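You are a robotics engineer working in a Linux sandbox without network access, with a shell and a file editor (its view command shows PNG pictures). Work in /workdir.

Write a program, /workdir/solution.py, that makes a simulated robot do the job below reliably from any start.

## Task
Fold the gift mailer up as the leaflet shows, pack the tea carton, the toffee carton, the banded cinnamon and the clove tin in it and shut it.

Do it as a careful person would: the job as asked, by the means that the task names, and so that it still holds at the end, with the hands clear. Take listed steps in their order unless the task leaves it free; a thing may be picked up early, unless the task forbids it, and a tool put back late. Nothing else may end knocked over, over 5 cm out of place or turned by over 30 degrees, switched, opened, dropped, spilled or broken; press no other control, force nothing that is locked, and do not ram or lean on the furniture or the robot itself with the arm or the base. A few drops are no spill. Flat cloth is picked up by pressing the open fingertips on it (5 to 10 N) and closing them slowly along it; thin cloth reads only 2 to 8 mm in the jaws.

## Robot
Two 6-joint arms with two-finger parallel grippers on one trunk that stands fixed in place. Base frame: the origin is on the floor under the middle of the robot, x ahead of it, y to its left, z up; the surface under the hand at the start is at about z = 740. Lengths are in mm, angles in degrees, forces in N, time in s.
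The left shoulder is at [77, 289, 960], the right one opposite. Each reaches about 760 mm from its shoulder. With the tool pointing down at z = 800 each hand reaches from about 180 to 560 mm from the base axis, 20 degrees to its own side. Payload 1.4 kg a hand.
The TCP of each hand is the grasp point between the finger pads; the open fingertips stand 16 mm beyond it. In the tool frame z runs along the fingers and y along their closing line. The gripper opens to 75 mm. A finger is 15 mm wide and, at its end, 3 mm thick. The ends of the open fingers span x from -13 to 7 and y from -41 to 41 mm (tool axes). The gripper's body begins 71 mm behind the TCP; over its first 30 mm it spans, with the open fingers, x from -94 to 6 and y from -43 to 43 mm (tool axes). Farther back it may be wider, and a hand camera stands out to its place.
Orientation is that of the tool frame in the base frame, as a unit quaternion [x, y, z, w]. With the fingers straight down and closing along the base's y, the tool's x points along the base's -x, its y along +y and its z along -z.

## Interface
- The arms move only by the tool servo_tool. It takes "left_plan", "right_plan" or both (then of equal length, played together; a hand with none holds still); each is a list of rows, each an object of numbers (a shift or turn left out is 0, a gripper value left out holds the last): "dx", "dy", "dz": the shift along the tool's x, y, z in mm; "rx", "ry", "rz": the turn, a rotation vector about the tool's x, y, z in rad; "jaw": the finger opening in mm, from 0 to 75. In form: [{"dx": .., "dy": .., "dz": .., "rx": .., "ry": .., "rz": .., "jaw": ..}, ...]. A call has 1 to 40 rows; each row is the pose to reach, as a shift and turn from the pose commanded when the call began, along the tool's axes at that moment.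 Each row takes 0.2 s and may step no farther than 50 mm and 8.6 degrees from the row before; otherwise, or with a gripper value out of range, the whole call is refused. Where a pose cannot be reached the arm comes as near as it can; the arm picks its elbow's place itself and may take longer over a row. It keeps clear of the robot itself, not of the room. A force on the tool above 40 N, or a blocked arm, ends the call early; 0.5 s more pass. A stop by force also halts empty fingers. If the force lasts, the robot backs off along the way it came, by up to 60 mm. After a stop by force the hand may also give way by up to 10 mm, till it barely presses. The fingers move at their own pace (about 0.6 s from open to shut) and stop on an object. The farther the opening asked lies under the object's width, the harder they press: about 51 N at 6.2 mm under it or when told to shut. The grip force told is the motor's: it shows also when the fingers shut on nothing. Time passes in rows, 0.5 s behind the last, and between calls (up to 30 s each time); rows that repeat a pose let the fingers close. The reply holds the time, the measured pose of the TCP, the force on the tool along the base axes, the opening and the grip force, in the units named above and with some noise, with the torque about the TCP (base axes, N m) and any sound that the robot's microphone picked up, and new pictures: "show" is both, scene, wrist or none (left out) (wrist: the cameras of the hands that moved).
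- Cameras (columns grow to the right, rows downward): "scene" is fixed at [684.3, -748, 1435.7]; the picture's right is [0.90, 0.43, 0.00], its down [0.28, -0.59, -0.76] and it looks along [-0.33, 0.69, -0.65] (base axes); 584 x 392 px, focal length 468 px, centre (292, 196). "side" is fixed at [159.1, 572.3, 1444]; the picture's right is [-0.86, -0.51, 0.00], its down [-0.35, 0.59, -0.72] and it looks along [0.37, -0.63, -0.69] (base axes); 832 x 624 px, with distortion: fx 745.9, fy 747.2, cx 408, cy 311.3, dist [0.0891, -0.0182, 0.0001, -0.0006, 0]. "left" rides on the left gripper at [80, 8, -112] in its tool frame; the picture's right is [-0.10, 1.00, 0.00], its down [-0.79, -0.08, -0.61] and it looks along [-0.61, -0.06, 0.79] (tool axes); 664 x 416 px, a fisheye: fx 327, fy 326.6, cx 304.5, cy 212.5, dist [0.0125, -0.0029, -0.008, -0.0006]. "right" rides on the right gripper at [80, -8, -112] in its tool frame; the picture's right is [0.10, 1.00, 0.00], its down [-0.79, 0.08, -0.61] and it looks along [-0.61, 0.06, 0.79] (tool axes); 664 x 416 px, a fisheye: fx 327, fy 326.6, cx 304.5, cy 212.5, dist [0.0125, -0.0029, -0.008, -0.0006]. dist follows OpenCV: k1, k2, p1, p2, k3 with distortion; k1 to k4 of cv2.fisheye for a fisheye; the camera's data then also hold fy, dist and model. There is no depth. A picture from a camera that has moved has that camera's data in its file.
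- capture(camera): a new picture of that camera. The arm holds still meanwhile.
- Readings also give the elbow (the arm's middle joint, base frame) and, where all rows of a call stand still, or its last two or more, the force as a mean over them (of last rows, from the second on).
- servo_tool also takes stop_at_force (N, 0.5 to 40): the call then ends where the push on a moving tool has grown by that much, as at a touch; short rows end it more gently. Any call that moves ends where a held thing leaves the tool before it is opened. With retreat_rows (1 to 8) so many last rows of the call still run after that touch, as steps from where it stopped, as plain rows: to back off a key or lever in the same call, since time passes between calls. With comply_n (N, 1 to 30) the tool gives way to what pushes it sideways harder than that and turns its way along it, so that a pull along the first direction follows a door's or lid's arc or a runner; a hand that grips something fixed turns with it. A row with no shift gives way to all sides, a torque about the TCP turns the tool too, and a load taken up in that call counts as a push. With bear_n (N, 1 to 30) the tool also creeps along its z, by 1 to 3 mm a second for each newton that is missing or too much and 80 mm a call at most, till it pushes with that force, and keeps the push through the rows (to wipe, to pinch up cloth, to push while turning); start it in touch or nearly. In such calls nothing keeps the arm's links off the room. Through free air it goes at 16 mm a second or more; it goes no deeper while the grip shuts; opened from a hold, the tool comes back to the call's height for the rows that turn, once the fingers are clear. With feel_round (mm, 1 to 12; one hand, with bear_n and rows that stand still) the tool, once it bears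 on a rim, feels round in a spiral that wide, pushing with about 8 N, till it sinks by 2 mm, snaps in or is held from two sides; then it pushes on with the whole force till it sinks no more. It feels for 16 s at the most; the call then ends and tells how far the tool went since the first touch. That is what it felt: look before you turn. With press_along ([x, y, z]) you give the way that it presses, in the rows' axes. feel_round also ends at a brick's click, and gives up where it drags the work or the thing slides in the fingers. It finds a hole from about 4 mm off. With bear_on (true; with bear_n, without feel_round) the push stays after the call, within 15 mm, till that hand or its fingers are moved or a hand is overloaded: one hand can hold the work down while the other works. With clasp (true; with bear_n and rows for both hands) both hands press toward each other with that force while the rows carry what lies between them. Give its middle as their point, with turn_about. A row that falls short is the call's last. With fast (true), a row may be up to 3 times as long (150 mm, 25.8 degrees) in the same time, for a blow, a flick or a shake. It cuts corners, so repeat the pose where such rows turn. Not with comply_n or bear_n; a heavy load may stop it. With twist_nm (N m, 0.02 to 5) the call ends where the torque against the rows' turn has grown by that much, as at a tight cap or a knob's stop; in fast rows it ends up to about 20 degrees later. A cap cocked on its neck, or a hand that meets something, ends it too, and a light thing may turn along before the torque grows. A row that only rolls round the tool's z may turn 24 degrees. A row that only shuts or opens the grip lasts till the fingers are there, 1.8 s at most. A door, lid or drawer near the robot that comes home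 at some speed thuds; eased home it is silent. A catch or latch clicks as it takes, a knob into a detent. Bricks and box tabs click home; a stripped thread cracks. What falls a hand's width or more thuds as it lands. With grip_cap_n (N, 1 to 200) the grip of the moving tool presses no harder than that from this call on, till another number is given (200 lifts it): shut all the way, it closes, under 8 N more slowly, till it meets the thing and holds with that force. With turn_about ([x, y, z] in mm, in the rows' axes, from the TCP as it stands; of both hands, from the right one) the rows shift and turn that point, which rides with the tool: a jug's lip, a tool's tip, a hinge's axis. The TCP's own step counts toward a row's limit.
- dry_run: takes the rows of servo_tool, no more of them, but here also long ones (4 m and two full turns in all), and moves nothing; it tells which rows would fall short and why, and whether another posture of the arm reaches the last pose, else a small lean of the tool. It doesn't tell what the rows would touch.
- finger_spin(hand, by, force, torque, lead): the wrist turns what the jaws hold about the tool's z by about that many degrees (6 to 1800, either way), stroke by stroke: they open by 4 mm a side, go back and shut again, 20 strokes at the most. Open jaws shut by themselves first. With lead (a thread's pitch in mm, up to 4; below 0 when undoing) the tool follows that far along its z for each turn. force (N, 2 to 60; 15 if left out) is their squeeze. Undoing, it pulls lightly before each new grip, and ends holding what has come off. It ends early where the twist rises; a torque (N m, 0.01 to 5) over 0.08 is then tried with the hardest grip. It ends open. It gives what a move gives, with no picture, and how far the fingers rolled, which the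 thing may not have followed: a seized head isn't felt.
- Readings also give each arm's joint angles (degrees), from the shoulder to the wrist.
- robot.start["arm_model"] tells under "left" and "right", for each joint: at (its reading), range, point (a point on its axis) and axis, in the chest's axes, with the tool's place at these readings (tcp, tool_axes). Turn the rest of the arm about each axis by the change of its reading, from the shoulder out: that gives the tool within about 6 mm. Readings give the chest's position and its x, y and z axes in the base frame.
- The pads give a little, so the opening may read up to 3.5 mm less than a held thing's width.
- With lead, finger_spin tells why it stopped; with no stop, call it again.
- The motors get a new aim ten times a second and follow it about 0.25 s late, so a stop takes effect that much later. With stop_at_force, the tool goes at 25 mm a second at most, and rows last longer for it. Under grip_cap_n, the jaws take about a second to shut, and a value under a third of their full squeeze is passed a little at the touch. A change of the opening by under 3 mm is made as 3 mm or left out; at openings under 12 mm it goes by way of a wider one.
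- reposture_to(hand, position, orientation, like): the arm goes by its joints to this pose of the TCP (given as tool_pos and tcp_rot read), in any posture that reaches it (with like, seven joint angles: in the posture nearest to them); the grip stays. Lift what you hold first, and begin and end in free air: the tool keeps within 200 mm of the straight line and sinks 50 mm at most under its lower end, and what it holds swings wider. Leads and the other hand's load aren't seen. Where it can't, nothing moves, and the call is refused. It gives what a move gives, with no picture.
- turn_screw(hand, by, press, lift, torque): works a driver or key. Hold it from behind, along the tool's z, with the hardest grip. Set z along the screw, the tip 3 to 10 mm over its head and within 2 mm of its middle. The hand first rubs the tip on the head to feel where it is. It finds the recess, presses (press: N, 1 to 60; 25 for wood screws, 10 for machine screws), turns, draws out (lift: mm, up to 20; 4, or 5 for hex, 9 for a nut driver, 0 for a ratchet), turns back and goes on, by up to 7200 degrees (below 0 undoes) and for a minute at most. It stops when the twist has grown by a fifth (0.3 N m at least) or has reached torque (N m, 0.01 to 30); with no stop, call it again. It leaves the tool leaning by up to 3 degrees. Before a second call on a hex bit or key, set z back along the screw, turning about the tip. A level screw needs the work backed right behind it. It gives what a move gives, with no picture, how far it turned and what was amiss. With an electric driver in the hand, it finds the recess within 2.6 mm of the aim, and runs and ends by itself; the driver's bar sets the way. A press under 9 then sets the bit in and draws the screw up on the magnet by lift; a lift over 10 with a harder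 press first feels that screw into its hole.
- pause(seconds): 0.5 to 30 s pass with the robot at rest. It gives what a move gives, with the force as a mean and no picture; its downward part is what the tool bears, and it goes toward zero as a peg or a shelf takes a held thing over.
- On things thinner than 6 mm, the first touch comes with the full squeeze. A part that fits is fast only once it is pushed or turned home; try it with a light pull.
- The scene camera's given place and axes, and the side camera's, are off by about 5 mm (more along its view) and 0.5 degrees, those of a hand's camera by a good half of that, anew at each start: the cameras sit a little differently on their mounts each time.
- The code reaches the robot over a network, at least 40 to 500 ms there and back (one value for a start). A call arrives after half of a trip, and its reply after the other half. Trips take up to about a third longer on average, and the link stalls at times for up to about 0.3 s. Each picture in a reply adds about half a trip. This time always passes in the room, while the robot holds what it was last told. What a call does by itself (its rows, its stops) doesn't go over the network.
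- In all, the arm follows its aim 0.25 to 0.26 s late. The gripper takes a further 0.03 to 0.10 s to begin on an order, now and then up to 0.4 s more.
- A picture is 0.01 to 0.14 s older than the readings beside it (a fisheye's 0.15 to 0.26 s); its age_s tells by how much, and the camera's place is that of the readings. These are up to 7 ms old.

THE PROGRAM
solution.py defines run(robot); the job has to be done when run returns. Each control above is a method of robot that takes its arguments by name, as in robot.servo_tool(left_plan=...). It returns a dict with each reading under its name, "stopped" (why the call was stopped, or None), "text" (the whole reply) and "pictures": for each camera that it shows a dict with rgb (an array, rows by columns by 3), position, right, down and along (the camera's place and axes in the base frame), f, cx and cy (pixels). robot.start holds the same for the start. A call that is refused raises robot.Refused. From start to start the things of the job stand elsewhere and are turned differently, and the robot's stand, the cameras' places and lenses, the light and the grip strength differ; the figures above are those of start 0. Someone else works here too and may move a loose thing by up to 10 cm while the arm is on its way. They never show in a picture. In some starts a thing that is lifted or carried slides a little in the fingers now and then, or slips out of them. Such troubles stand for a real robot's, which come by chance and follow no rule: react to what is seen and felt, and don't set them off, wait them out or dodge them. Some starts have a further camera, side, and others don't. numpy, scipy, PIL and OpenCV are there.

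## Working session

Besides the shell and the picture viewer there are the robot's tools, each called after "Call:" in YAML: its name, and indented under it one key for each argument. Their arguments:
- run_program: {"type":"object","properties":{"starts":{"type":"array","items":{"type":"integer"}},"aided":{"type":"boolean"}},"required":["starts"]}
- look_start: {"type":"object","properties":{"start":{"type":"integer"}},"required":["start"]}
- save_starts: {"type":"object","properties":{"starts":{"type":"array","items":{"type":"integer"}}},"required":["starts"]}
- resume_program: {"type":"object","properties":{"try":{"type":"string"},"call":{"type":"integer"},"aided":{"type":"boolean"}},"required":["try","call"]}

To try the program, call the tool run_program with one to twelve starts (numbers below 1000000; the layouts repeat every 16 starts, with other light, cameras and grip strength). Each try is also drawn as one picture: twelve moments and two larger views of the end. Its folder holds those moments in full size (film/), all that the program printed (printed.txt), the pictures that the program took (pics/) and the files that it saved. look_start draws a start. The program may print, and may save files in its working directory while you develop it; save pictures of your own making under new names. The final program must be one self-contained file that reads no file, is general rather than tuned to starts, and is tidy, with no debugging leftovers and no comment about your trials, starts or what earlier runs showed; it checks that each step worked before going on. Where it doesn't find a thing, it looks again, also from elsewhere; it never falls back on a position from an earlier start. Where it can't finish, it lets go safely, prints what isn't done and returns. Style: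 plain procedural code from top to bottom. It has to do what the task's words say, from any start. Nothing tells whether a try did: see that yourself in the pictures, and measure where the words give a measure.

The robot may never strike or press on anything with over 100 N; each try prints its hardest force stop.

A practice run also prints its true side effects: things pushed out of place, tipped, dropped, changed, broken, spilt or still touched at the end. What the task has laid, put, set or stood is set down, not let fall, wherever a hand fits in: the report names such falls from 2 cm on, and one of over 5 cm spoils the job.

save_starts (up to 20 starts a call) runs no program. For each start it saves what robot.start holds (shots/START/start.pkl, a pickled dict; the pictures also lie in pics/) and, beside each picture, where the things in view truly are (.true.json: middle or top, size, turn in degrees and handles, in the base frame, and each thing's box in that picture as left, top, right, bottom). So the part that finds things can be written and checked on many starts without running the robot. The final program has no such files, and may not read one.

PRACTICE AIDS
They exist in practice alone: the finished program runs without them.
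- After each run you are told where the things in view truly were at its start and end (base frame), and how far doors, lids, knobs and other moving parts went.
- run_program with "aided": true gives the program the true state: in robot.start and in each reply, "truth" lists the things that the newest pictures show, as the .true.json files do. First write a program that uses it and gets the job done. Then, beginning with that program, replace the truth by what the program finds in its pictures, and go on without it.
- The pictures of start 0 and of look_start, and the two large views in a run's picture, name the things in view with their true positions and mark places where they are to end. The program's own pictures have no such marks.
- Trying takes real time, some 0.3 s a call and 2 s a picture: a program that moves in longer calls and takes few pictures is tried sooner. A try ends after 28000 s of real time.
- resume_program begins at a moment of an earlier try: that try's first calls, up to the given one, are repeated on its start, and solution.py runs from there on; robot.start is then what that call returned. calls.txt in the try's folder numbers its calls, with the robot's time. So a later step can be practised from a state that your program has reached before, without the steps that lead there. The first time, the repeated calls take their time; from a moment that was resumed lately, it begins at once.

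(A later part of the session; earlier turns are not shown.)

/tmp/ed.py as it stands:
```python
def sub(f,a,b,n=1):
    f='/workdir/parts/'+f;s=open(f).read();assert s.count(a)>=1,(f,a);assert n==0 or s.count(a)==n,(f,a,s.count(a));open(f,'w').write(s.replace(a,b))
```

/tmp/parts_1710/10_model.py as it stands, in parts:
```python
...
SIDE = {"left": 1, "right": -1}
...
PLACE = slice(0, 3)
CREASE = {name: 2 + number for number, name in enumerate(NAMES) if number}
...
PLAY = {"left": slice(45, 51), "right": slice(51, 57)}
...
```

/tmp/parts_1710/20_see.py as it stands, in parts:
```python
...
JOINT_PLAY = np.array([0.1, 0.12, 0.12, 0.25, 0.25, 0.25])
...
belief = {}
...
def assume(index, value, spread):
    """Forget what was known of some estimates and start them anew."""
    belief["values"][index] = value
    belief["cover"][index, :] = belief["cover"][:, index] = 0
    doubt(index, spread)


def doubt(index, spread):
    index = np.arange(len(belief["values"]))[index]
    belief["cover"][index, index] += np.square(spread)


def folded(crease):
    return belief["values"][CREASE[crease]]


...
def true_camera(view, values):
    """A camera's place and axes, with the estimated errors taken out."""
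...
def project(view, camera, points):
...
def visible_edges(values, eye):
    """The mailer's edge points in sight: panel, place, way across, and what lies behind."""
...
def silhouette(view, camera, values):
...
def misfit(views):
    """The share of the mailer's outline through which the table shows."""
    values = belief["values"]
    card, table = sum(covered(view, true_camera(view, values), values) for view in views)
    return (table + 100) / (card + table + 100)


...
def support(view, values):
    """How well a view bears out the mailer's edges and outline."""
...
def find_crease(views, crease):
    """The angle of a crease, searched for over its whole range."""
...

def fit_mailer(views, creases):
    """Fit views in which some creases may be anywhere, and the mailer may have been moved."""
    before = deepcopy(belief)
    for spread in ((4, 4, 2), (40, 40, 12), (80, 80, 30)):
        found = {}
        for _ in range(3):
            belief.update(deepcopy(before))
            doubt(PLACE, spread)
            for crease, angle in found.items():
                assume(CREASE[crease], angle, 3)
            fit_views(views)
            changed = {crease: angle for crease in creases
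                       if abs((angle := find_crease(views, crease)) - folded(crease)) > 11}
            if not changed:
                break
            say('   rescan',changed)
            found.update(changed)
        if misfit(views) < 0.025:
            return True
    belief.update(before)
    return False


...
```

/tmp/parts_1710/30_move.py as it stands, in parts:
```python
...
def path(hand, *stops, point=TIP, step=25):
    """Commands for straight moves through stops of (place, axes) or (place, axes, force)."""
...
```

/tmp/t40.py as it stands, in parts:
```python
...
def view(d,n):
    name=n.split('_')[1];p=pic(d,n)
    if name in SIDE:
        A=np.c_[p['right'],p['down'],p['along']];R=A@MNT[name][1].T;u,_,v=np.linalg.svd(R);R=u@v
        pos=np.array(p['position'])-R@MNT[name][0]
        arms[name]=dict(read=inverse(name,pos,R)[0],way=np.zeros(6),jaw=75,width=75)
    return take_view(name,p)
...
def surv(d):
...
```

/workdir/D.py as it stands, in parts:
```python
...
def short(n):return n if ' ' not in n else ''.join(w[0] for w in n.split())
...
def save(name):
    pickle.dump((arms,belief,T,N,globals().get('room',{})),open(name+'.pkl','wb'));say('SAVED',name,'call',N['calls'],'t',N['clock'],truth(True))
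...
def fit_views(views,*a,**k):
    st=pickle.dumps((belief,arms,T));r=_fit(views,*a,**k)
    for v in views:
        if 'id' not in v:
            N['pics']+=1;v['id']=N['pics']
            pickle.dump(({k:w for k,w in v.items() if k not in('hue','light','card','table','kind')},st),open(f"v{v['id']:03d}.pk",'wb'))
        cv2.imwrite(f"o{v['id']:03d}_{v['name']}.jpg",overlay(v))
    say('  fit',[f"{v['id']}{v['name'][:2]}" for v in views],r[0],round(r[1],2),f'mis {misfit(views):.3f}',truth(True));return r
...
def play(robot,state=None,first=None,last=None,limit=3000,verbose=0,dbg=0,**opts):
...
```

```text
truly, at the start (base frame, mm): gift mailer middle [406.0, 49.0, 741.0], turned -133.0 degrees; tea carton middle [333.0, 302.0, 750.0], turned -142.0 degrees; gift mailer inside top [408.0, 46.0, 743.0], turned -133.0 degrees; toffee carton middle [528.0, 308.0, 749.0], turned -179.0 degrees; banded cinnamon middle [315.0, -328.0, 749.0], turned 1.0 degrees; clove tin middle [451.0, -244.0, 749.0], turned 107.0 degrees; gift mailer front wall middle [341.0, 108.0, 741.0], turned to 0.0 degrees (shut 90.0, open 0.0); gift mailer left front ear middle [427.0, 199.0, 741.0], turned to -0.0 degrees (shut 90.0, open 0.0); gift mailer right inner wall middle [266.0, -101.0, 741.0], turned to 0.0 degrees (shut 90.0, open 0.0); gift mailer right wall top middle [290.0, -76.0, 741.0], turned to 0.0 degrees (shut 90.0, open 0.0); gift mailer left outer wall middle [498.0, 147.0, 741.0], turned to -0.0 degrees (shut 90.0, open 0.0); gift mailer right back ear middle [384.0, -102.0, 741.0], turned to 0.0 degrees (shut 90.0, open 0.0); gift mailer right outer wall middle [314.0, -50.0, 741.0], turned to -0.0 degrees (shut 90.0, open 0.0); gift mailer left wall top middle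 [521.0, 173.0, 741.0], turned to 0.0 degrees (shut 90.0, open 0.0); gift mailer right front ear middle [257.0, 16.0, 741.0], turned to -0.0 degrees (shut 90.0, open 0.0); gift mailer left inner wall middle [545.0, 198.0, 741.0], turned to 0.0 degrees (shut 90.0, open 0.0)
truly, at the end (base frame, mm): gift mailer middle [390.0, -3.0, 741.0], turned -94.0 degrees; tea carton middle [399.0, -10.0, 753.0], turned 177.0 degrees; gift mailer inside top [394.0, -3.0, 743.0], turned -94.0 degrees; toffee carton middle [396.0, 50.0, 752.0], turned 175.0 degrees; banded cinnamon middle [383.0, -65.0, 752.0], turned -3.0 degrees; clove tin middle [400.0, -9.0, 772.0], turned 10.0 degrees; gift mailer right wall top middle [383.0, -103.0, 805.0], turned to 88.6 degrees (shut 90.0, open 0.0); gift mailer left wall top middle [397.0, 97.0, 804.0], turned to 90.9 degrees (shut 90.0, open 0.0); gift mailer right outer wall middle [383.0, -106.0, 773.0], turned to 89.6 degrees (shut 90.0, open 0.0); gift mailer right lid wing middle [384.0, -93.0, 779.0], turned to 94.3 degrees (shut 90.0, open 0.0); gift mailer right front ear middle [351.0, -100.0, 772.0], turned to 89.5 degrees (shut 90.0, open 0.0); gift mailer right inner wall middle [383.0, -99.0, 774.0], turned to 90.7 degrees (shut 90.0, open 0.0); gift mailer right back ear middle [414.0, -105.0, 771.0], turned to 89.5 degrees (shut 90.0, open 0.0); gift mailer left front ear middle [365.0, 99.0, 772.0], turned to 89.5 degrees (shut 90.0, open 0.0); gift mailer left outer wall middle [397.0, 101.0, 773.0], turned to 89.6 degrees (shut 90.0, open 0.0); gift mailer left lid wing middle [397.0, 88.0, 779.0], turned to 93.5 degrees (shut 90.0, open 0.0)
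truly, parts that move: gift mailer front wall turns from 90 (shut) to 0 (open) degrees: 0 at the start, 0 to 139.9 on the way, 89.3 at the end; gift mailer left front ear turns from 90 (shut) to 0 (open) degrees: -0 at the start, -10.2 to 155.7 on the way, 89.5 at the end; gift mailer right inner wall turns from 90 (shut) to 0 (open) degrees: 0 at the start, 0 to 109.6 on the way, 90.7 at the end; gift mailer right wall top turns from 90 (shut) to 0 (open) degrees: 0 at the start, -1 to 98.4 on the way, 88.6 at the end; gift mailer left outer wall turns from 90 (shut) to 0 (open) degrees: -0 at the start, -1.1 to 90.4 on the way, 89.6 at the end; gift mailer right back ear turns from 90 (shut) to 0 (open) degrees: 0 at the start, -41.2 to 148 on the way, 89.5 at the end; gift mailer right outer wall turns from 90 (shut) to 0 (open) degrees: -0 at the start, -0.1 to 90.5 on the way, 89.6 at the end; gift mailer left wall top turns from 90 (shut) to 0 (open) degrees: 0 at the start, -5.4 to 98.6 on the way, 90.9 at the end
trouble: the fingers slipped off the front wall
done

start 93: the program ran to its end; ended at 1274 s after 559 calls; force stops 0; side effects: none; picture: runs/093_start93/film.png
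truly, at the start (base frame, mm): gift mailer middle [307.0, -25.0, 741.0], turned -60.0 degrees; tea carton middle [235.0, 311.0, 750.0], turned -104.0 degrees; gift mailer inside top [310.0, -23.0, 743.0], turned -60.0 degrees; toffee carton middle [422.0, 292.0, 749.0], turned -119.0 degrees; banded cinnamon middle [360.0, -445.0, 749.0], turned 122.0 degrees; clove tin middle [253.0, -290.0, 749.0], turned -156.0 degrees; gift mailer left outer wall middle [238.0, 91.0, 741.0], turned to -0.0 degrees (shut 90.0, open 0.0); gift mailer left wall top middle [221.0, 122.0, 741.0], turned to 0.0 degrees (shut 90.0, open 0.0); gift mailer left back ear middle [318.0, 127.0, 741.0], turned to 0.0 degrees (shut 90.0, open 0.0); gift mailer right front ear middle [296.0, -176.0, 741.0], turned to -0.0 degrees (shut 90.0, open 0.0); gift mailer left front ear middle [169.0, 39.0, 741.0], turned to -0.0 degrees (shut 90.0, open 0.0); gift mailer left inner wall middle [203.0, 151.0, 741.0], turned to 0.0 degrees (shut 90.0, open 0.0); gift mailer right wall top middle [393.0, -171.0, 741.0], turned to 0.0 degrees (shut 90.0, open 0.0); gift mailer right inner wall middle [410.0, -201.0, 741.0], turned to 0.0 degrees (shut 90.0, open 0.0); gift mailer back wall middle [383.0, 20.0, 741.0], turned to -0.0 degrees (shut 90.0, open 0.0); gift mailer right outer wall middle [375.0, -141.0, 741.0], turned to -0.0 degrees (shut 90.0, open 0.0)
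truly, at the end (base frame, mm): gift mailer middle [407.0, -2.0, 741.0], turned -90.0 degrees; tea carton middle [415.0, -9.0, 753.0], turned 180.0 degrees; banded cinnamon middle [406.0, -65.0, 752.0], turned -179.0 degrees; clove tin middle [419.0, -9.0, 772.0], turned 177.0 degrees; gift mailer left wall top middle [407.0, 98.0, 805.0], turned to 86.4 degrees (shut 90.0, open 0.0); gift mailer right wall top middle [408.0, -102.0, 805.0], turned to 87.1 degrees (shut 90.0, open 0.0); gift mailer left outer wall middle [407.0, 101.0, 773.0], turned to 89.6 degrees (shut 90.0, open 0.0); gift mailer right outer wall middle [408.0, -106.0, 773.0], turned to 89.6 degrees (shut 90.0, open 0.0); gift mailer right front ear middle [376.0, -102.0, 772.0], turned to 89.5 degrees (shut 90.0, open 0.0); gift mailer left front ear middle [375.0, 98.0, 772.0], turned to 89.5 degrees (shut 90.0, open 0.0); gift mailer left lid wing middle [408.0, 88.0, 780.0], turned to 94.3 degrees (shut 90.0, open 0.0); gift mailer right lid wing middle [409.0, -93.0, 780.0], turned to 94.0 degrees (shut 90.0, open 0.0); gift mailer left inner wall middle [407.0, 94.0, 774.0], turned to 92.9 degrees (shut 90.0, open 0.0); gift mailer right inner wall middle [408.0, -99.0, 774.0], turned to 92.2 degrees (shut 90.0, open 0.0); gift mailer left back ear middle [438.0, 98.0, 771.0], turned to 89.5 degrees (shut 90.0, open 0.0); gift mailer lid middle [408.0, -2.0, 803.0], turned to 90.6 degrees (shut 90.0, open 0.0)
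truly, parts that move: gift mailer left outer wall turns from 90 (shut) to 0 (open) degrees: -0 at the start, -0.4 to 90.4 on the way, 89.6 at the end; gift mailer left wall top turns from 90 (shut) to 0 (open) degrees: 0 at the start, -5.3 to 98.9 on the way, 86.4 at the end; gift mailer left back ear turns from 90 (shut) to 0 (open) degrees: 0 at the start, -21.8 to 149.2 on the way, 89.5 at the end; gift mailer right front ear turns from 90 (shut) to 0 (open) degrees: -0 at the start, -13.1 to 155.9 on the way, 89.5 at the end; gift mailer left front ear turns from 90 (shut) to 0 (open) degrees: -0 at the start, -13.1 to 155.6 on the way, 89.5 at the end; gift mailer left inner wall turns from 90 (shut) to 0 (open) degrees: 0 at the start, 0 to 109.7 on the way, 92.9 at the end; gift mailer right wall top turns from 90 (shut) to 0 (open) degrees: 0 at the start, -0.1 to 98.7 on the way, 87.1 at the end; gift mailer right inner wall turns from 90 (shut) to 0 (open) degrees: 0 at the start, 0 to 109.8 on the way, 92.2 at the end
done

start 94: the program ran to its end; ended at 1355 s after 566 calls; force stops 0; side effects: none; picture: runs/093_start94/film.png
truly, at the start (base frame, mm): gift mailer middle [425.0, -103.0, 741.0], turned -110.0 degrees; tea carton middle [629.0, 51.0, 750.0], turned -93.0 degrees; gift mailer inside top [429.0, -105.0, 743.0], turned -110.0 degrees; toffee carton middle [483.0, 215.0, 749.0], turned 141.0 degrees; banded cinnamon middle [445.0, -424.0, 749.0], turned -157.0 degrees; clove tin middle [619.0, -329.0, 749.0], turned 170.0 degrees; gift mailer right front ear middle [301.0, -191.0, 741.0], turned to -0.0 degrees (shut 90.0, open 0.0); gift mailer right wall top middle [366.0, -263.0, 741.0], turned to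 0.0 degrees (shut 90.0, open 0.0); gift mailer right inner wall middle [355.0, -295.0, 741.0], turned to 0.0 degrees (shut 90.0, open 0.0); gift mailer right outer wall middle [378.0, -230.0, 741.0], turned to -0.0 degrees (shut 90.0, open 0.0); gift mailer right back ear middle [463.0, -250.0, 741.0], turned to 0.0 degrees (shut 90.0, open 0.0); gift mailer front wall middle [342.0, -73.0, 741.0], turned to 0.0 degrees (shut 90.0, open 0.0); gift mailer back wall middle [508.0, -133.0, 741.0], turned to -0.0 degrees (shut 90.0, open 0.0); gift mailer right lid wing middle [549.0, -271.0, 741.0], turned to 0.0 degrees (shut 90.0, open 0.0); gift mailer lid middle [589.0, -163.0, 741.0], turned to -0.0 degrees (shut 90.0, open 0.0); gift mailer left front ear middle [386.0, 44.0, 741.0], turned to -0.0 degrees (shut 90.0, open 0.0)
truly, at the end (base frame, mm): gift mailer middle [389.0, 2.0, 741.0], turned -91.0 degrees; tea carton middle [393.0, -8.0, 753.0], turned -1.0 degrees; gift mailer inside top [393.0, 2.0, 743.0], turned -91.0 degrees; toffee carton middle [392.0, 56.0, 752.0], turned 179.0 degrees; banded cinnamon middle [388.0, -59.0, 752.0], turned 179.0 degrees; clove tin middle [402.0, -5.0, 772.0], turned -173.0 degrees; gift mailer right wall top middle [388.0, -98.0, 805.0], turned to 86.9 degrees (shut 90.0, open 0.0); gift mailer left wall top middle [390.0, 102.0, 805.0], turned to 90.0 degrees (shut 90.0, open 0.0); gift mailer right outer wall middle [388.0, -101.0, 773.0], turned to 89.6 degrees (shut 90.0, open 0.0); gift mailer right lid wing middle [389.0, -88.0, 780.0], turned to 93.5 degrees (shut 90.0, open 0.0); gift mailer left outer wall middle [390.0, 106.0, 773.0], turned to 89.6 degrees (shut 90.0, open 0.0); gift mailer left front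 ear middle [358.0, 103.0, 772.0], turned to 89.5 degrees (shut 90.0, open 0.0); gift mailer right inner wall middle [388.0, -94.0, 774.0], turned to 92.5 degrees (shut 90.0, open 0.0); gift mailer left lid wing middle [390.0, 92.0, 780.0], turned to 94.5 degrees (shut 90.0, open 0.0); gift mailer left inner wall middle [390.0, 99.0, 774.0], turned to 89.3 degrees (shut 90.0, open 0.0); gift mailer right back ear middle [419.0, -98.0, 771.0], turned to 89.5 degrees (shut 90.0, open 0.0)
truly, parts that move: gift mailer right front ear turns from 90 (shut) to 0 (open) degrees: -0 at the start, -8.9 to 155.8 on the way, 89.5 at the end; gift mailer right wall top turns from 90 (shut) to 0 (open) degrees: 0 at the start, -1.1 to 98.6 on the way, 86.9 at the end; gift mailer right inner wall turns from 90 (shut) to 0 (open) degrees: 0 at the start, 0 to 110 on the way, 92.5 at the end; gift mailer right outer wall turns from 90 (shut) to 0 (open) degrees: -0 at the start, -0.1 to 90.5 on the way, 89.6 at the end; gift mailer right back ear turns from 90 (shut) to 0 (open) degrees: 0 at the start, -31.3 to 148.4 on the way, 89.5 at the end; gift mailer front wall turns from 90 (shut) to 0 (open) degrees: 0 at the start, 0 to 139.2 on the way, 89.3 at the end; gift mailer back wall turns from 90 (shut) to 0 (open) degrees: -0 at the start, -0.1 to 149.1 on the way, 91.1 at the end; gift mailer right lid wing turns from 90 (shut) to 0 (open) degrees: 0 at the start, 0 to 157 on the way, 93.5 at the end
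trouble: the right fingers missed the card
done

start 95: the program ran to its end; ended at 1539 s after 582 calls; force stops 5, the hardest at 40 N; side effects: none; picture: runs/093_start95/film.png
truly, at the start (base frame, mm): gift mailer middle [475.0, -156.0, 741.0], turned -21.0 degrees; tea carton middle [421.0, 172.0, 750.0], turned 80.0 degrees; gift mailer inside top [477.0, -152.0, 743.0], turned -21.0 degrees; toffee carton middle [297.0, 303.0, 749.0], turned 57.0 degrees; banded cinnamon middle [384.0, -386.0, 749.0], turned -40.0 degrees; clove tin middle [611.0, -399.0, 749.0], turned 102.0 degrees; gift mailer left inner wall middle [285.0, -82.0, 741.0], turned to 0.0 degrees (shut 90.0, open 0.0); gift mailer left back ear middle [390.0, -30.0, 741.0], turned to 0.0 degrees (shut 90.0, open 0.0); gift mailer left wall top middle [317.0, -95.0, 741.0], turned to 0.0 degrees (shut 90.0, open 0.0); gift mailer left outer wall middle [349.0, -107.0, 741.0], turned to -0.0 degrees (shut 90.0, open 0.0); gift mailer left lid wing middle [431.0, 49.0, 741.0], turned to 0.0 degrees (shut 90.0, open 0.0); gift mailer left front ear middle [327.0, -192.0, 741.0], turned to -0.0 degrees (shut 90.0, open 0.0); gift mailer front wall middle [444.0, -238.0, 741.0], turned to 0.0 degrees (shut 90.0, open 0.0); gift mailer back wall middle [507.0, -74.0, 741.0], turned to -0.0 degrees (shut 90.0, open 0.0); gift mailer lid middle [538.0, 7.0, 741.0], turned to -0.0 degrees (shut 90.0, open 0.0); gift mailer tuck flap middle [568.0, 84.0, 741.0], turned to -0.0 degrees (shut 90.0, open 0.0)
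truly, at the end (base frame, mm): gift mailer middle [401.0, -11.0, 741.0], turned -91.0 degrees; tea carton middle [412.0, -19.0, 753.0], turned 179.0 degrees; gift mailer inside top [405.0, -11.0, 743.0], turned -91.0 degrees; toffee carton middle [412.0, 41.0, 752.0], turned -2.0 degrees; banded cinnamon middle [408.0, -73.0, 752.0], turned 0.0 degrees; clove tin middle [416.0, -17.0, 772.0], turned 112.0 degrees; gift mailer right wall top middle [400.0, -111.0, 805.0], turned to 88.4 degrees (shut 90.0, open 0.0); gift mailer left wall top middle [403.0, 90.0, 805.0], turned to 86.3 degrees (shut 90.0, open 0.0); gift mailer right lid wing middle [400.0, -103.0, 782.0], turned to 89.8 degrees (shut 90.0, open 0.0); gift mailer right outer wall middle [400.0, -114.0, 773.0], turned to 89.6 degrees (shut 90.0, open 0.0); gift mailer right front ear middle [368.0, -110.0, 772.0], turned to 89.5 degrees (shut 90.0, open 0.0); gift mailer right inner wall middle [400.0, -107.0, 774.0], turned to 91.0 degrees (shut 90.0, open 0.0); gift mailer left lid wing middle [403.0, 82.0, 782.0], turned to 89.3 degrees (shut 90.0, open 0.0); gift mailer left outer wall middle [403.0, 93.0, 773.0], turned to 89.6 degrees (shut 90.0, open 0.0); gift mailer left front ear middle [371.0, 90.0, 772.0], turned to 89.5 degrees (shut 90.0, open 0.0); gift mailer left inner wall middle [403.0, 86.0, 774.0], turned to 93.1 degrees (shut 90.0, open 0.0)
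truly, parts that move: gift mailer left inner wall turns from 90 (shut) to 0 (open) degrees: 0 at the start, 0 to 109.8 on the way, 93.1 at the end; gift mailer left back ear turns from 90 (shut) to 0 (open) degrees: 0 at the start, -16.8 to 145.2 on the way, 89.5 at the end; gift mailer left wall top turns from 90 (shut) to 0 (open) degrees: 0 at the start, -5.5 to 98.6 on the way, 86.3 at the end; gift mailer left outer wall turns from 90 (shut) to 0 (open) degrees: -0 at the start, -0.3 to 90.4 on the way, 89.6 at the end; gift mailer left lid wing turns from 90 (shut) to 0 (open) degrees: 0 at the start, 0 to 158.1 on the way, 89.3 at the end; gift mailer left front ear turns from 90 (shut) to 0 (open) degrees: -0 at the start, -11.4 to 156.2 on the way, 89.5 at the end; gift mailer front wall turns from 90 (shut) to 0 (open) degrees: 0 at the start, 0 to 140.4 on the way, 89.3 at the end; gift mailer back wall turns from 90 (shut) to 0 (open) degrees: -0 at the start, -0 to 149.9 on the way, 91.1 at the end
trouble: a move ended early (stopped in row 7 (left hand): the force on the tool passed its limit at 40 N (the readings are from after the stop); the commanded pose is now the measured one)
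trouble: a move ended early (stopped in row 8 (left hand): the force on the tool passed its limit at 40 N (the readings are from after the stop); the commanded pose is now the measured one)
done
```

```bash
cd /workdir; ls runs/093_start84/pics | grep json | sed 's/.json//' | tail -42 | tr '\n' ' '; tail -75 runs/093_start84/calls.txt | awk '{printf "%s:%s:%s ",$1,$2,substr($4,1,3)}'; python - <<'E'
from PIL import Image
import glob,os
fs=sorted(glob.glob('runs/093_start84/pics/*.png'),key=lambda f:int(os.path.basename(f).split('_')[0]))
fs=fs[-14:-2]
print([os.path.basename(f) for f in fs])
W=Image.new('RGB',(500*3,314*4))
for i,f in enumerate(fs):W.paste(Image.open(f).convert('RGB').resize((500,314)),(500*(i%3),314*(i//3)))
W.save('/tmp/g.png')
E
```

```text
146_left 147_right 148_scene 161_left 162_right 173_left 174_right 175_scene 177_left 196_left 197_right 198_scene 200_right 209_left 210_right 211_scene 223_left 224_right 244_left 245_right 246_scene 252_left 268_left 269_right 270_scene 276_right 281_right 297_left 298_right 299_scene 305_right 310_right 351_left 352_right 353_scene 356_left 357_right 368_left 369_right 370_scene 373_left 374_right 260:782.4:cap 261:785.9:ser 262:789.0:ser 263:791.9:ser 264:793.9:ser 265:794.3:cap 266:797.1:ser 267:800.3:ser 268:803.2:ser 269:807.3:ser 270:808.9:ser 271:810.1:ser 272:811.7:ser 273:813.4:ser 274:815.0:ser 275:816.3:ser 276:817.8:ser 277:819.3:ser 278:821.1:ser 279:822.8:ser 280:824.3:ser 281:825.6:ser 282:828.0:ser 283:830.6:ser 284:832.9:ser 285:835.0:ser 286:837.5:ser 287:841.1:ser 288:843.8:ser 289:846.4:ser 290:848.8:ser 291:852.7:ser 292:855.7:ser 293:857.8:ser 294:859.9:ser 295:864.1:ser 296:865.7:ser 297:867.8:ser 298:869.6:ser 299:873.4:ser 300:875.9:ser 301:878.2:ser 302:880.1:ser 303:885.1:ser 304:885.5:cap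 305:886.1:cap 306:886.8:cap 307:908.7:ser 308:912.6:ser 309:913.0:cap 310:913.6:cap 311:938.3:ser 312:940.5:ser 313:942.8:ser 314:944.0:rep 315:945.5:ser 316:947.6:ser 317:949.9:ser 318:951.0:rep 319:954.6:ser 320:955.0:cap 321:955.6:cap 322:956.4:cap 323:981.8:ser 324:985.8:ser 325:986.2:cap 326:986.9:cap 327:1018.5:ser 328:1020.7:ser 329:1023.0:ser 330:1024.1:rep 331:1025.7:ser 332:1027.8:ser 333:1030.1:ser 334:1031.2:rep ['298_right.png', '299_scene.png', '305_right.png', '310_right.png', '351_left.png', '352_right.png', '353_scene.png', '356_left.png', '357_right.png', '368_left.png', '369_right.png', '370_scene.png']
```

View /tmp/g.png

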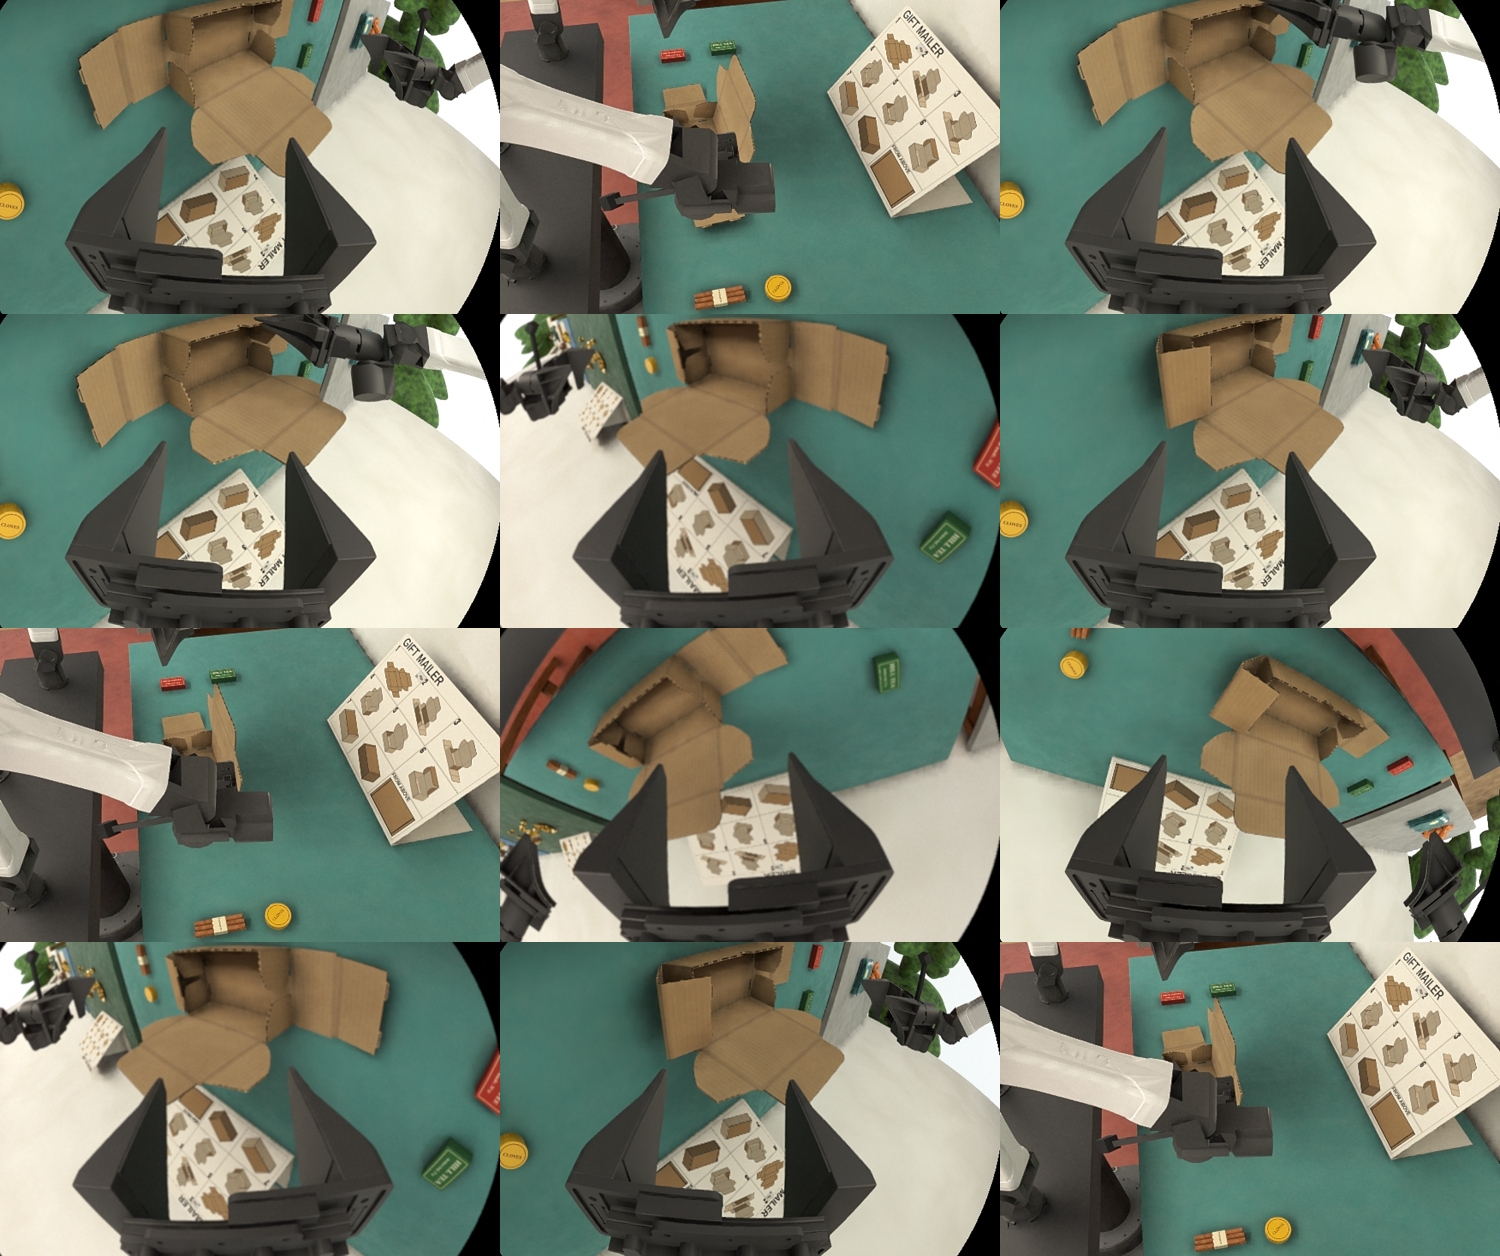

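```bash
cd /workdir; cat > /tmp/t50.py <<'E'
from t40 import *
import D
D.LOG=sys.stdout
d='/workdir/runs/093_start84'
def setc(**k):
    for n,a in k.items():
        for c in CREASE:
            if short(c)==n:assume(CREASE[c],a,3)
def show():return str(belief['values'][:3])+' '.join(f"{short(n)}={belief['values'][i]:.0f}" for n,i in CREASE.items() if abs(belief['values'][i])>1.5)
def prep():
    surv(d)
    assume(PLACE,(375,-4,3),np.array([15,15,5]));setc(front=84,back=80,lfe=90,lbe=88,rfe=90,rbe=88,li=12,ri=18)
    for ns in(('297_left','298_right','299_scene'),('305_right',),('310_right',)):
        vs=[view(d,n) for n in ns];doubt([CREASE['back'],CREASE['front']],5)
        for h in SIDE:assume(PLAY[h],0,JOINT_PLAY)
        doubt(PLACE,(4,4,2));fit_views(vs);print(ns,show(),round(misfit(vs),3))
    pickle.dump((belief,room),open('/tmp/s84.pkl','wb'))
def draw(vs):
    ims=[]
    for v in vs:
        im=v['rgb'][...,::-1].copy();cam=true_camera(v,belief['values']);m=silhouette(v,cam,belief['values'])
        im[(m>0)&(v['table']>0)]=(255,0,255)
        for p in project(v,cam,visible_edges(belief['values'],cam[0])[1]):cv2.circle(im,(int(p[0]),int(p[1])),1,(0,255,255),-1)
        c=np.zeros((416,664,3),np.uint8);c[:im.shape[0],:im.shape[1]]=im;ims.append(c)
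    return np.hstack(ims)
if __name__=='__main__':
    prep();b=deepcopy(belief);vs=[view(d,n) for n in('351_left','352_right','353_scene')];side=['right outer','right top','right inner'];out=[]
    for e in((90,90,90),(52,41,70),(0,0,18)):
        belief.update(deepcopy(b));doubt([CREASE[c] for c in('front','back','lid')],2.5)
        for c,a in zip(side,e):assume(CREASE[c],a,5)
        t=time.time();ok=fit_mailer(vs,side);print(e,ok,show(),round(misfit(vs),3),round(time.time()-t,1),round(sum(support(v,belief['values']) for v in vs),1));out.append(draw(vs))
    cv2.imwrite('/tmp/g.png',cv2.resize(np.vstack(out),None,fx=.75,fy=.75))
E
python /tmp/t50.py
```

```text
  fit ['1sc', '2si'] 655 0.23 mis 0.001 est [450.9  -2.2   2.5]
  fit ['3le', '4ri', '5le', '6ri'] 1802 0.22 mis 0.000 est [456.4  -4.4   2.4]
  fit ['7le', '8ri', '9sc'] 1196 0.4 mis 0.001 est [378.   -1.5   4.3]front=83 back=76 lfe=91 lbe=88 li=12 rfe=91 rbe=87 ri=24
('297_left', '298_right', '299_scene') [378.   -1.5   4.3]front=83 back=76 lfe=91 lbe=88 li=12 rfe=91 rbe=87 ri=24 0.001
  fit ['10ri'] 343 0.44 mis 0.001 est [374.9  -0.8   4.3]front=87 back=76 lfe=91 lbe=87 li=12 rfe=91 rbe=87 ri=24
('305_right',) [374.9  -0.8   4.3]front=87 back=76 lfe=91 lbe=87 li=12 rfe=91 rbe=87 ri=24 0.001
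  fit ['11ri'] 366 0.44 mis 0.001 est [374.7  -0.7   4.2]front=90 back=90 lfe=91 lbe=87 li=12 rfe=91 rbe=87 ri=24
('310_right',) [374.7  -0.7   4.2]front=90 back=90 lfe=91 lbe=87 li=12 rfe=91 rbe=87 ri=24 0.001
  fit ['12le', '13ri', '14sc'] 924 0.4 mis 0.001 est [376.4  -1.3   4.6]front=90 back=86 lfe=91 lbe=87 li=12 rfe=91 rbe=87 ro=87 rt=97 ri=97
   rescan {'right outer': np.float64(51.88571689442877)}
  fit ['12le', '13ri', '14sc'] 913 0.39 mis 0.001 est [376.7  -1.2   4.7]front=90 back=86 lfe=91 lbe=87 li=12 rfe=91 rbe=87 ro=52 rt=92 ri=92
   rescan {'right top': np.float64(16.618863031662926), 'right inner': np.float64(16.597303769842753)}
  fit ['12le', '13ri', '14sc'] 908 0.39 mis 0.029 est [376.7  -1.2   4.7]front=90 back=86 lfe=91 lbe=87 li=12 rfe=91 rbe=87 ro=53 rt=17 ri=17
   rescan {'right top': np.float64(92.14001707982166), 'right inner': np.float64(92.04601040667049)}
  fit ['12le', '13ri', '14sc'] 931 0.41 mis 0.001 est [376.5  -1.3   4.6]front=90 back=86 lfe=91 lbe=87 li=12 rfe=91 rbe=87 ro=87 rt=97 ri=97
   rescan {'right outer': np.float64(52.384329303688276)}
  fit ['12le', '13ri', '14sc'] 910 0.39 mis 0.001 est [376.8  -1.2   4.7]front=90 back=86 lfe=91 lbe=87 li=12 rfe=91 rbe=87 ro=52 rt=90 ri=90
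   rescan {'right top': np.float64(15.264224150733014), 'right inner': np.float64(20.20907136119753)}
  fit ['12le', '13ri', '14sc'] 899 0.39 mis 0.029 est [376.8  -1.1   4.7]front=90 back=86 lfe=91 lbe=87 li=12 rfe=91 rbe=87 ro=52 rt=16 ri=20
   rescan {'right top': np.float64(90.53994338834386), 'right inner': np.float64(90.39595275483678)}
  fit ['12le', '13ri', '14sc'] 929 0.41 mis 0.001 est [376.5  -1.3   4.6]front=90 back=86 lfe=91 lbe=87 li=12 rfe=91 rbe=87 ro=87 rt=97 ri=97
   rescan {'right outer': np.float64(52.36798815602384)}
  fit ['12le', '13ri', '14sc'] 911 0.39 mis 0.001 est [376.8  -1.2   4.7]front=90 back=86 lfe=91 lbe=87 li=12 rfe=91 rbe=87 ro=52 rt=90 ri=90
   rescan {'right top': np.float64(20.370214341844544), 'right inner': np.float64(20.307018120023486)}
  fit ['12le', '13ri', '14sc'] 924 0.41 mis 0.026 est [376.7  -1.2   4.7]front=90 back=86 lfe=91 lbe=87 li=12 rfe=91 rbe=87 ro=55 rt=21 ri=20
   rescan {'right top': np.float64(85.81719884487927), 'right inner': np.float64(90.38836796820992)}
(90, 90, 90) False [374.7  -0.7   4.2]front=90 back=90 lfe=91 lbe=87 li=12 rfe=91 rbe=87 ro=90 rt=90 ri=90 0.016 19.5 827.1
  fit ['12le', '13ri', '14sc'] 997 0.37 mis 0.001 est [376.9  -1.2   4.7]front=90 back=86 lfe=91 lbe=87 li=12 rfe=91 rbe=87 ro=52 rt=42 ri=71
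(52, 41, 70) True [376.9  -1.2   4.7]front=90 back=86 lfe=91 lbe=87 li=12 rfe=91 rbe=87 ro=52 rt=42 ri=71 0.001 2.3 1134.3
  fit ['12le', '13ri', '14sc'] 887 0.4 mis 0.124 est [377.   -1.2   4.7]front=90 back=87 lfe=91 lbe=87 li=12 rfe=91 rbe=87 ri=18
   rescan {'right outer': np.float64(51.17280841407839), 'right top': np.float64(105.07916571547776), 'right inner': np.float64(113.03895662489484)}
  fit ['12le', '13ri', '14sc'] 930 0.39 mis 0.023 est [376.9  -1.1   4.7]front=90 back=86 lfe=91 lbe=87 li=12 rfe=91 rbe=87 ro=51 rt=105 ri=113
   rescan {'right top': np.float64(-9.927732051240213), 'right inner': np.float64(2.9473290928697082)}
  fit ['12le', '13ri', '14sc'] 932 0.41 mis 0.035 est [376.7  -1.2   4.7]front=90 back=86 lfe=91 lbe=87 li=12 rfe=91 rbe=87 ro=54 rt=-10 ri=3
   rescan {'right top': np.float64(100.30014251685115), 'right inner': np.float64(113.06183660694342)}
  fit ['12le', '13ri', '14sc'] 884 0.41 mis 0.124 est [377.1  -1.1   4.8]front=90 back=87 lfe=91 lbe=87 li=12 rfe=91 rbe=87 ri=18
   rescan {'right outer': np.float64(51.13340165765477), 'right top': np.float64(105.07691681451867), 'right inner': np.float64(113.0382511328218)}
  fit ['12le', '13ri', '14sc'] 932 0.4 mis 0.023 est [377.   -1.    4.7]front=90 back=87 lfe=91 lbe=87 li=12 rfe=91 rbe=87 ro=51 rt=105 ri=113
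   rescan {'right top': np.float64(-4.9249357797864945), 'right inner': np.float64(2.9543336234988686)}
  fit ['12le', '13ri', '14sc'] 968 0.39 mis 0.024 est [376.7  -1.2   4.7]front=90 back=86 lfe=91 lbe=87 li=12 rfe=91 rbe=87 ro=55 rt=-3 ri=5
   rescan {'right top': np.float64(107.17160609167416), 'right inner': np.float64(109.76401607657053)}
(0, 0, 18) True [376.7  -1.2   4.7]front=90 back=86 lfe=91 lbe=87 li=12 rfe=91 rbe=87 ro=55 rt=-3 ri=5 0.024 13.1 1071.6
```

View /tmp/g.png

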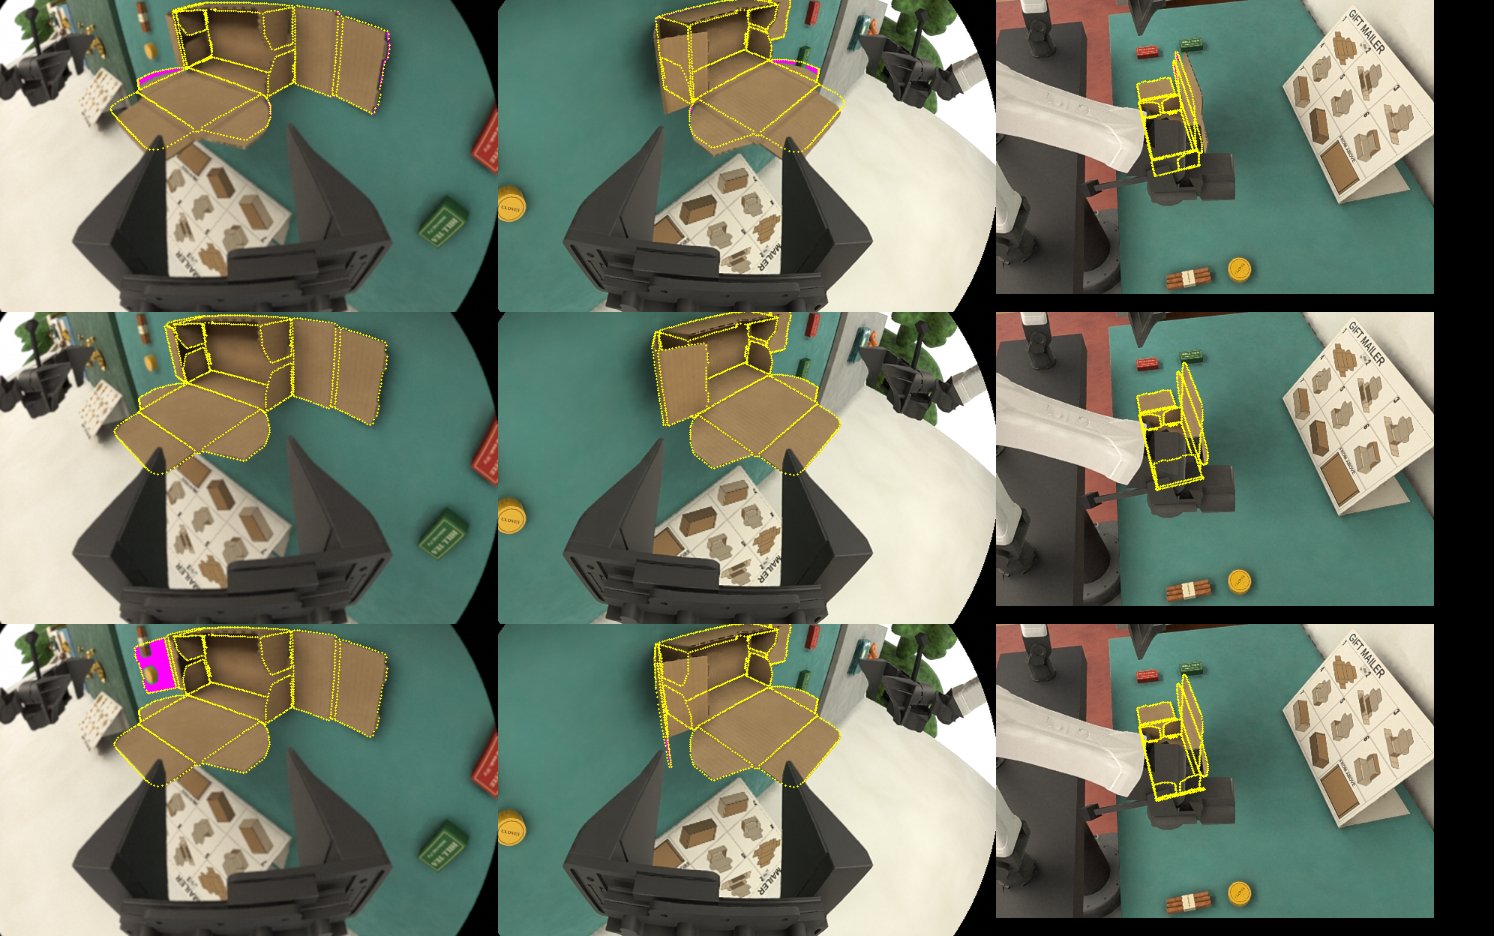

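```bash
cd /workdir; cat > /tmp/e4.py <<'E'
from ed import sub
sub('20_see.py','''def fit_mailer(views, creases):''','''def rescan(views, creases):
    """Search for creases one after another; the angles of those that are not as believed."""
    changed = {}
    for crease in creases:
        angle = find_crease(views, crease)
        if abs(angle - folded(crease)) > 11:
            changed[crease] = belief["values"][CREASE[crease]] = angle
    return changed


def fit_mailer(views, creases):''')
sub('20_see.py','''        for _ in range(3):
            belief.update(deepcopy(before))''','''        for _ in range(4):
            belief.update(deepcopy(before))''')
sub('20_see.py','''            changed = {crease: angle for crease in creases
                       if abs((angle := find_crease(views, crease)) - folded(crease)) > 11}
''','''            changed = rescan(views, creases)
''')
E
python /tmp/e4.py; python /tmp/t50.py | tail -22; sed -n 80,140p D.py
```

```text
  fit ['1sc', '2si'] 655 0.23 mis 0.001 est [450.9  -2.2   2.5]
  fit ['3le', '4ri', '5le', '6ri'] 1802 0.22 mis 0.000 est [456.4  -4.4   2.4]
  fit ['7le', '8ri', '9sc'] 1196 0.4 mis 0.001 est [378.   -1.5   4.3]front=83 back=76 lfe=91 lbe=88 li=12 rfe=91 rbe=87 ri=24
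('297_left', '298_right', '299_scene') [378.   -1.5   4.3]front=83 back=76 lfe=91 lbe=88 li=12 rfe=91 rbe=87 ri=24 0.001
  fit ['10ri'] 343 0.44 mis 0.001 est [374.9  -0.8   4.3]front=87 back=76 lfe=91 lbe=87 li=12 rfe=91 rbe=87 ri=24
('305_right',) [374.9  -0.8   4.3]front=87 back=76 lfe=91 lbe=87 li=12 rfe=91 rbe=87 ri=24 0.001
  fit ['11ri'] 366 0.44 mis 0.001 est [374.7  -0.7   4.2]front=90 back=90 lfe=91 lbe=87 li=12 rfe=91 rbe=87 ri=24
('310_right',) [374.7  -0.7   4.2]front=90 back=90 lfe=91 lbe=87 li=12 rfe=91 rbe=87 ri=24 0.001
  fit ['12le', '13ri', '14sc'] 924 0.4 mis 0.001 est [376.4  -1.3   4.6]front=90 back=86 lfe=91 lbe=87 li=12 rfe=91 rbe=87 ro=87 rt=97 ri=97
   rescan {'right outer': np.float64(51.88571689442877), 'right top': np.float64(17.12016508859719)}
  fit ['12le', '13ri', '14sc'] 997 0.4 mis 0.001 est [376.6  -1.4   4.6]front=90 back=86 lfe=91 lbe=87 li=12 rfe=91 rbe=87 ro=54 rt=19 ri=93
(90, 90, 90) True [376.6  -1.4   4.6]front=90 back=86 lfe=91 lbe=87 li=12 rfe=91 rbe=87 ro=54 rt=19 ri=93 0.001 4.5 1132.3
  fit ['12le', '13ri', '14sc'] 997 0.37 mis 0.001 est [376.9  -1.2   4.7]front=90 back=86 lfe=91 lbe=87 li=12 rfe=91 rbe=87 ro=52 rt=42 ri=71
(52, 41, 70) True [376.9  -1.2   4.7]front=90 back=86 lfe=91 lbe=87 li=12 rfe=91 rbe=87 ro=52 rt=42 ri=71 0.001 2.2 1134.3
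  fit ['12le', '13ri', '14sc'] 887 0.4 mis 0.124 est [377.   -1.2   4.7]front=90 back=87 lfe=91 lbe=87 li=12 rfe=91 rbe=87 ri=18
   rescan {'right outer': np.float64(51.17280841407839), 'right top': np.float64(90.07916571547776)}
  fit ['12le', '13ri', '14sc'] 988 0.41 mis 0.001 est [377.1  -0.8   4.7]front=90 back=87 lfe=91 lbe=87 li=12 rfe=91 rbe=87 ro=50 rt=88 ri=12
(0, 0, 18) True [377.1  -0.8   4.7]front=90 back=87 lfe=91 lbe=87 li=12 rfe=91 rbe=87 ro=50 rt=88 ri=12 0.001 4.0 1113.5
                for h in SIDE:
                    if h+'_joint angles' in r:
                        q=np.delete(np.array(r[h+'_joint angles'],float),2);p,R=true_tool(h,q,belief['values'])[:2];say('   at',h,local(p+R@TIP),'q',q,'F',r[h+'_force'],[(round(c[0]),)+c[1:] for c in sorted(clearance(h,q,arms[h]['width']))[:3]])
            return s.note(r)
        return f
def begin(robot,state=None,limit=900):
    signal.alarm(limit)
    if state:
        st=pickle.load(open(state if state[0]=='/' else glob.glob(f'/workdir/runs/{state}.pkl')[0],'rb'))
        arms.update(st[0]);belief.update(st[1]);T.update(st[2]);N.update(st[3])
        if len(st)>4 and 'room' in globals():room.update(st[4])
    robot=Wrap(robot)
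    for a in arms.values():a.setdefault('unsure',False)
    if not state:
        start_belief()
        for h in SIDE:arms[h]=dict(jaw=75.,unsure=False)
        note_readings(robot.start)
        for h in SIDE:rest_where_read(h)
    return robot
def save(name):
    pickle.dump((arms,belief,T,N,globals().get('room',{})),open(name+'.pkl','wb'));say('SAVED',name,'call',N['calls'],'t',N['clock'],truth(True))
def overlay(view,reach=3):
    v=belief['values'];cam=true_camera(view,v);im=(255*(view['rgb'][...,::-1]/255.)**.8).astype(np.uint8).copy()
    pn,p,a,fr=visible_edges(v,cam[0])
    for q in project(view,cam,p):cv2.circle(im,tuple(np.int32(q*4+.5)),2,(0,0,255),-1,shift=2)
    pn,p,a,ms,ns,sc=match_edges(view,v,reach)
    for q,m in zip(project(view,cam,p),ms*sc):cv2.circle(im,tuple(np.int32(q*4+.5)),3,(0,255,0) if abs(m)<1.2 else (0,255,255),-1,shift=2)
    return im
_fit=fit_views
def fit_views(views,*a,**k):
    st=pickle.dumps((belief,arms,T));r=_fit(views,*a,**k)
    for v in views:
        if 'id' not in v:
            N['pics']+=1;v['id']=N['pics']
            pickle.dump(({k:w for k,w in v.items() if k not in('hue','light','card','table','kind')},st),open(f"v{v['id']:03d}.pk",'wb'))
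        cv2.imwrite(f"o{v['id']:03d}_{v['name']}.jpg",overlay(v))
    say('  fit',[f"{v['id']}{v['name'][:2]}" for v in views],r[0],round(r[1],2),f'mis {misfit(views):.3f}',truth(True));return r
def from_truth():
    m=T['gift mailer'];assume(PLACE,[*m['centre'][:2],wrap(m['yaw']+90)],np.array([3,3,1]))

_move=move
def move(robot,hand,*a,**k):
    _move(robot,hand,*a,**k)
    if N.get('verbose',1):rep('   mv '+str(local(a[-1][0])),hand,k.get('point',TIP))
def jd(h):
    a=arms[h];say('      dq',h[0],np.round(a['sent']-a['read']-.7*a['way']*FRICTION,2),'tau',np.round(100*(a['sent']-a['read']-.7*a['way']*FRICTION)*STIFFNESS),'q',a['read'])

def peek(robot,cam,tag=''):
    v=photograph(robot,cam);rep(tag,cam if cam in SIDE else None);return v
def tell(*names):
    for n,i in CREASE.items():
        t=T.get(tname(n))
        if t and t['n']>=N['calls']-3 and (not names or n in names or short(n) in names):assume(i,t['now'],2.)

def dbg(robot,h,tag,out):
    if not N.get('dbg'):return
    photograph(robot,h);R=where(h)[1]
    say(tag,'in',local(where(h,fingertip(R,-out,arms[h]['width']))[0]),'out',local(where(h,fingertip(R,out,arms[h]['width']))[0]),'w',arms[h]['width'],'F',push(h),truth())

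def goods():say('   goods',{n[:3]:(local(np.array(T[n]['centre'])).round().astype(int).tolist(),round(wrap(T[n]['yaw']-belief['values'][2],180)),T[n]['tilt']) for n in GOODS if n in T})
def play(robot,state=None,first=None,last=None,limit=3000,verbose=0,dbg=0,**opts):
```

```bash
cd /workdir; sed -n 140,170p D.py; cat > solution.py <<'E'
import sys;sys.path.insert(0,'/workdir')
from D import *
def run(robot): play(robot,limit=4500)
E
cat sm.sh
```

```text
def play(robot,state=None,first=None,last=None,limit=3000,verbose=0,dbg=0,**opts):
    robot=begin(robot,state,limit);N.pop('tries',0);N.update(opts);N['verbose']=verbose;N['dbg']=dbg
    names=[s.__name__ for s in STEPS]
    try:
        for s in STEPS[names.index(first) if first else 0:names.index(last)+1 if last else None]:
            s(robot);save(s.__name__)
        say('DONE')
    except Trouble as e:
        say('TROUBLE',e);photograph(robot,'scene');say(truth(True))
#!/bin/bash
# summary of a run: last saved step, troubles
for d in /workdir/runs/$1; do echo "== $(basename $d): $(grep SAVED $d/log.txt | tail -1 | cut -d' ' -f2-6) | $(tail -2 $d/log.txt | grep -o 'DONE\|TROUBLE.*')"; grep -n 'RECOVER\|NOT DONE\|missed\|^!!' $d/log.txt | cut -c1-${2:-150}; grep -A8 Traceback $d/printed.txt | tail -3; done
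```

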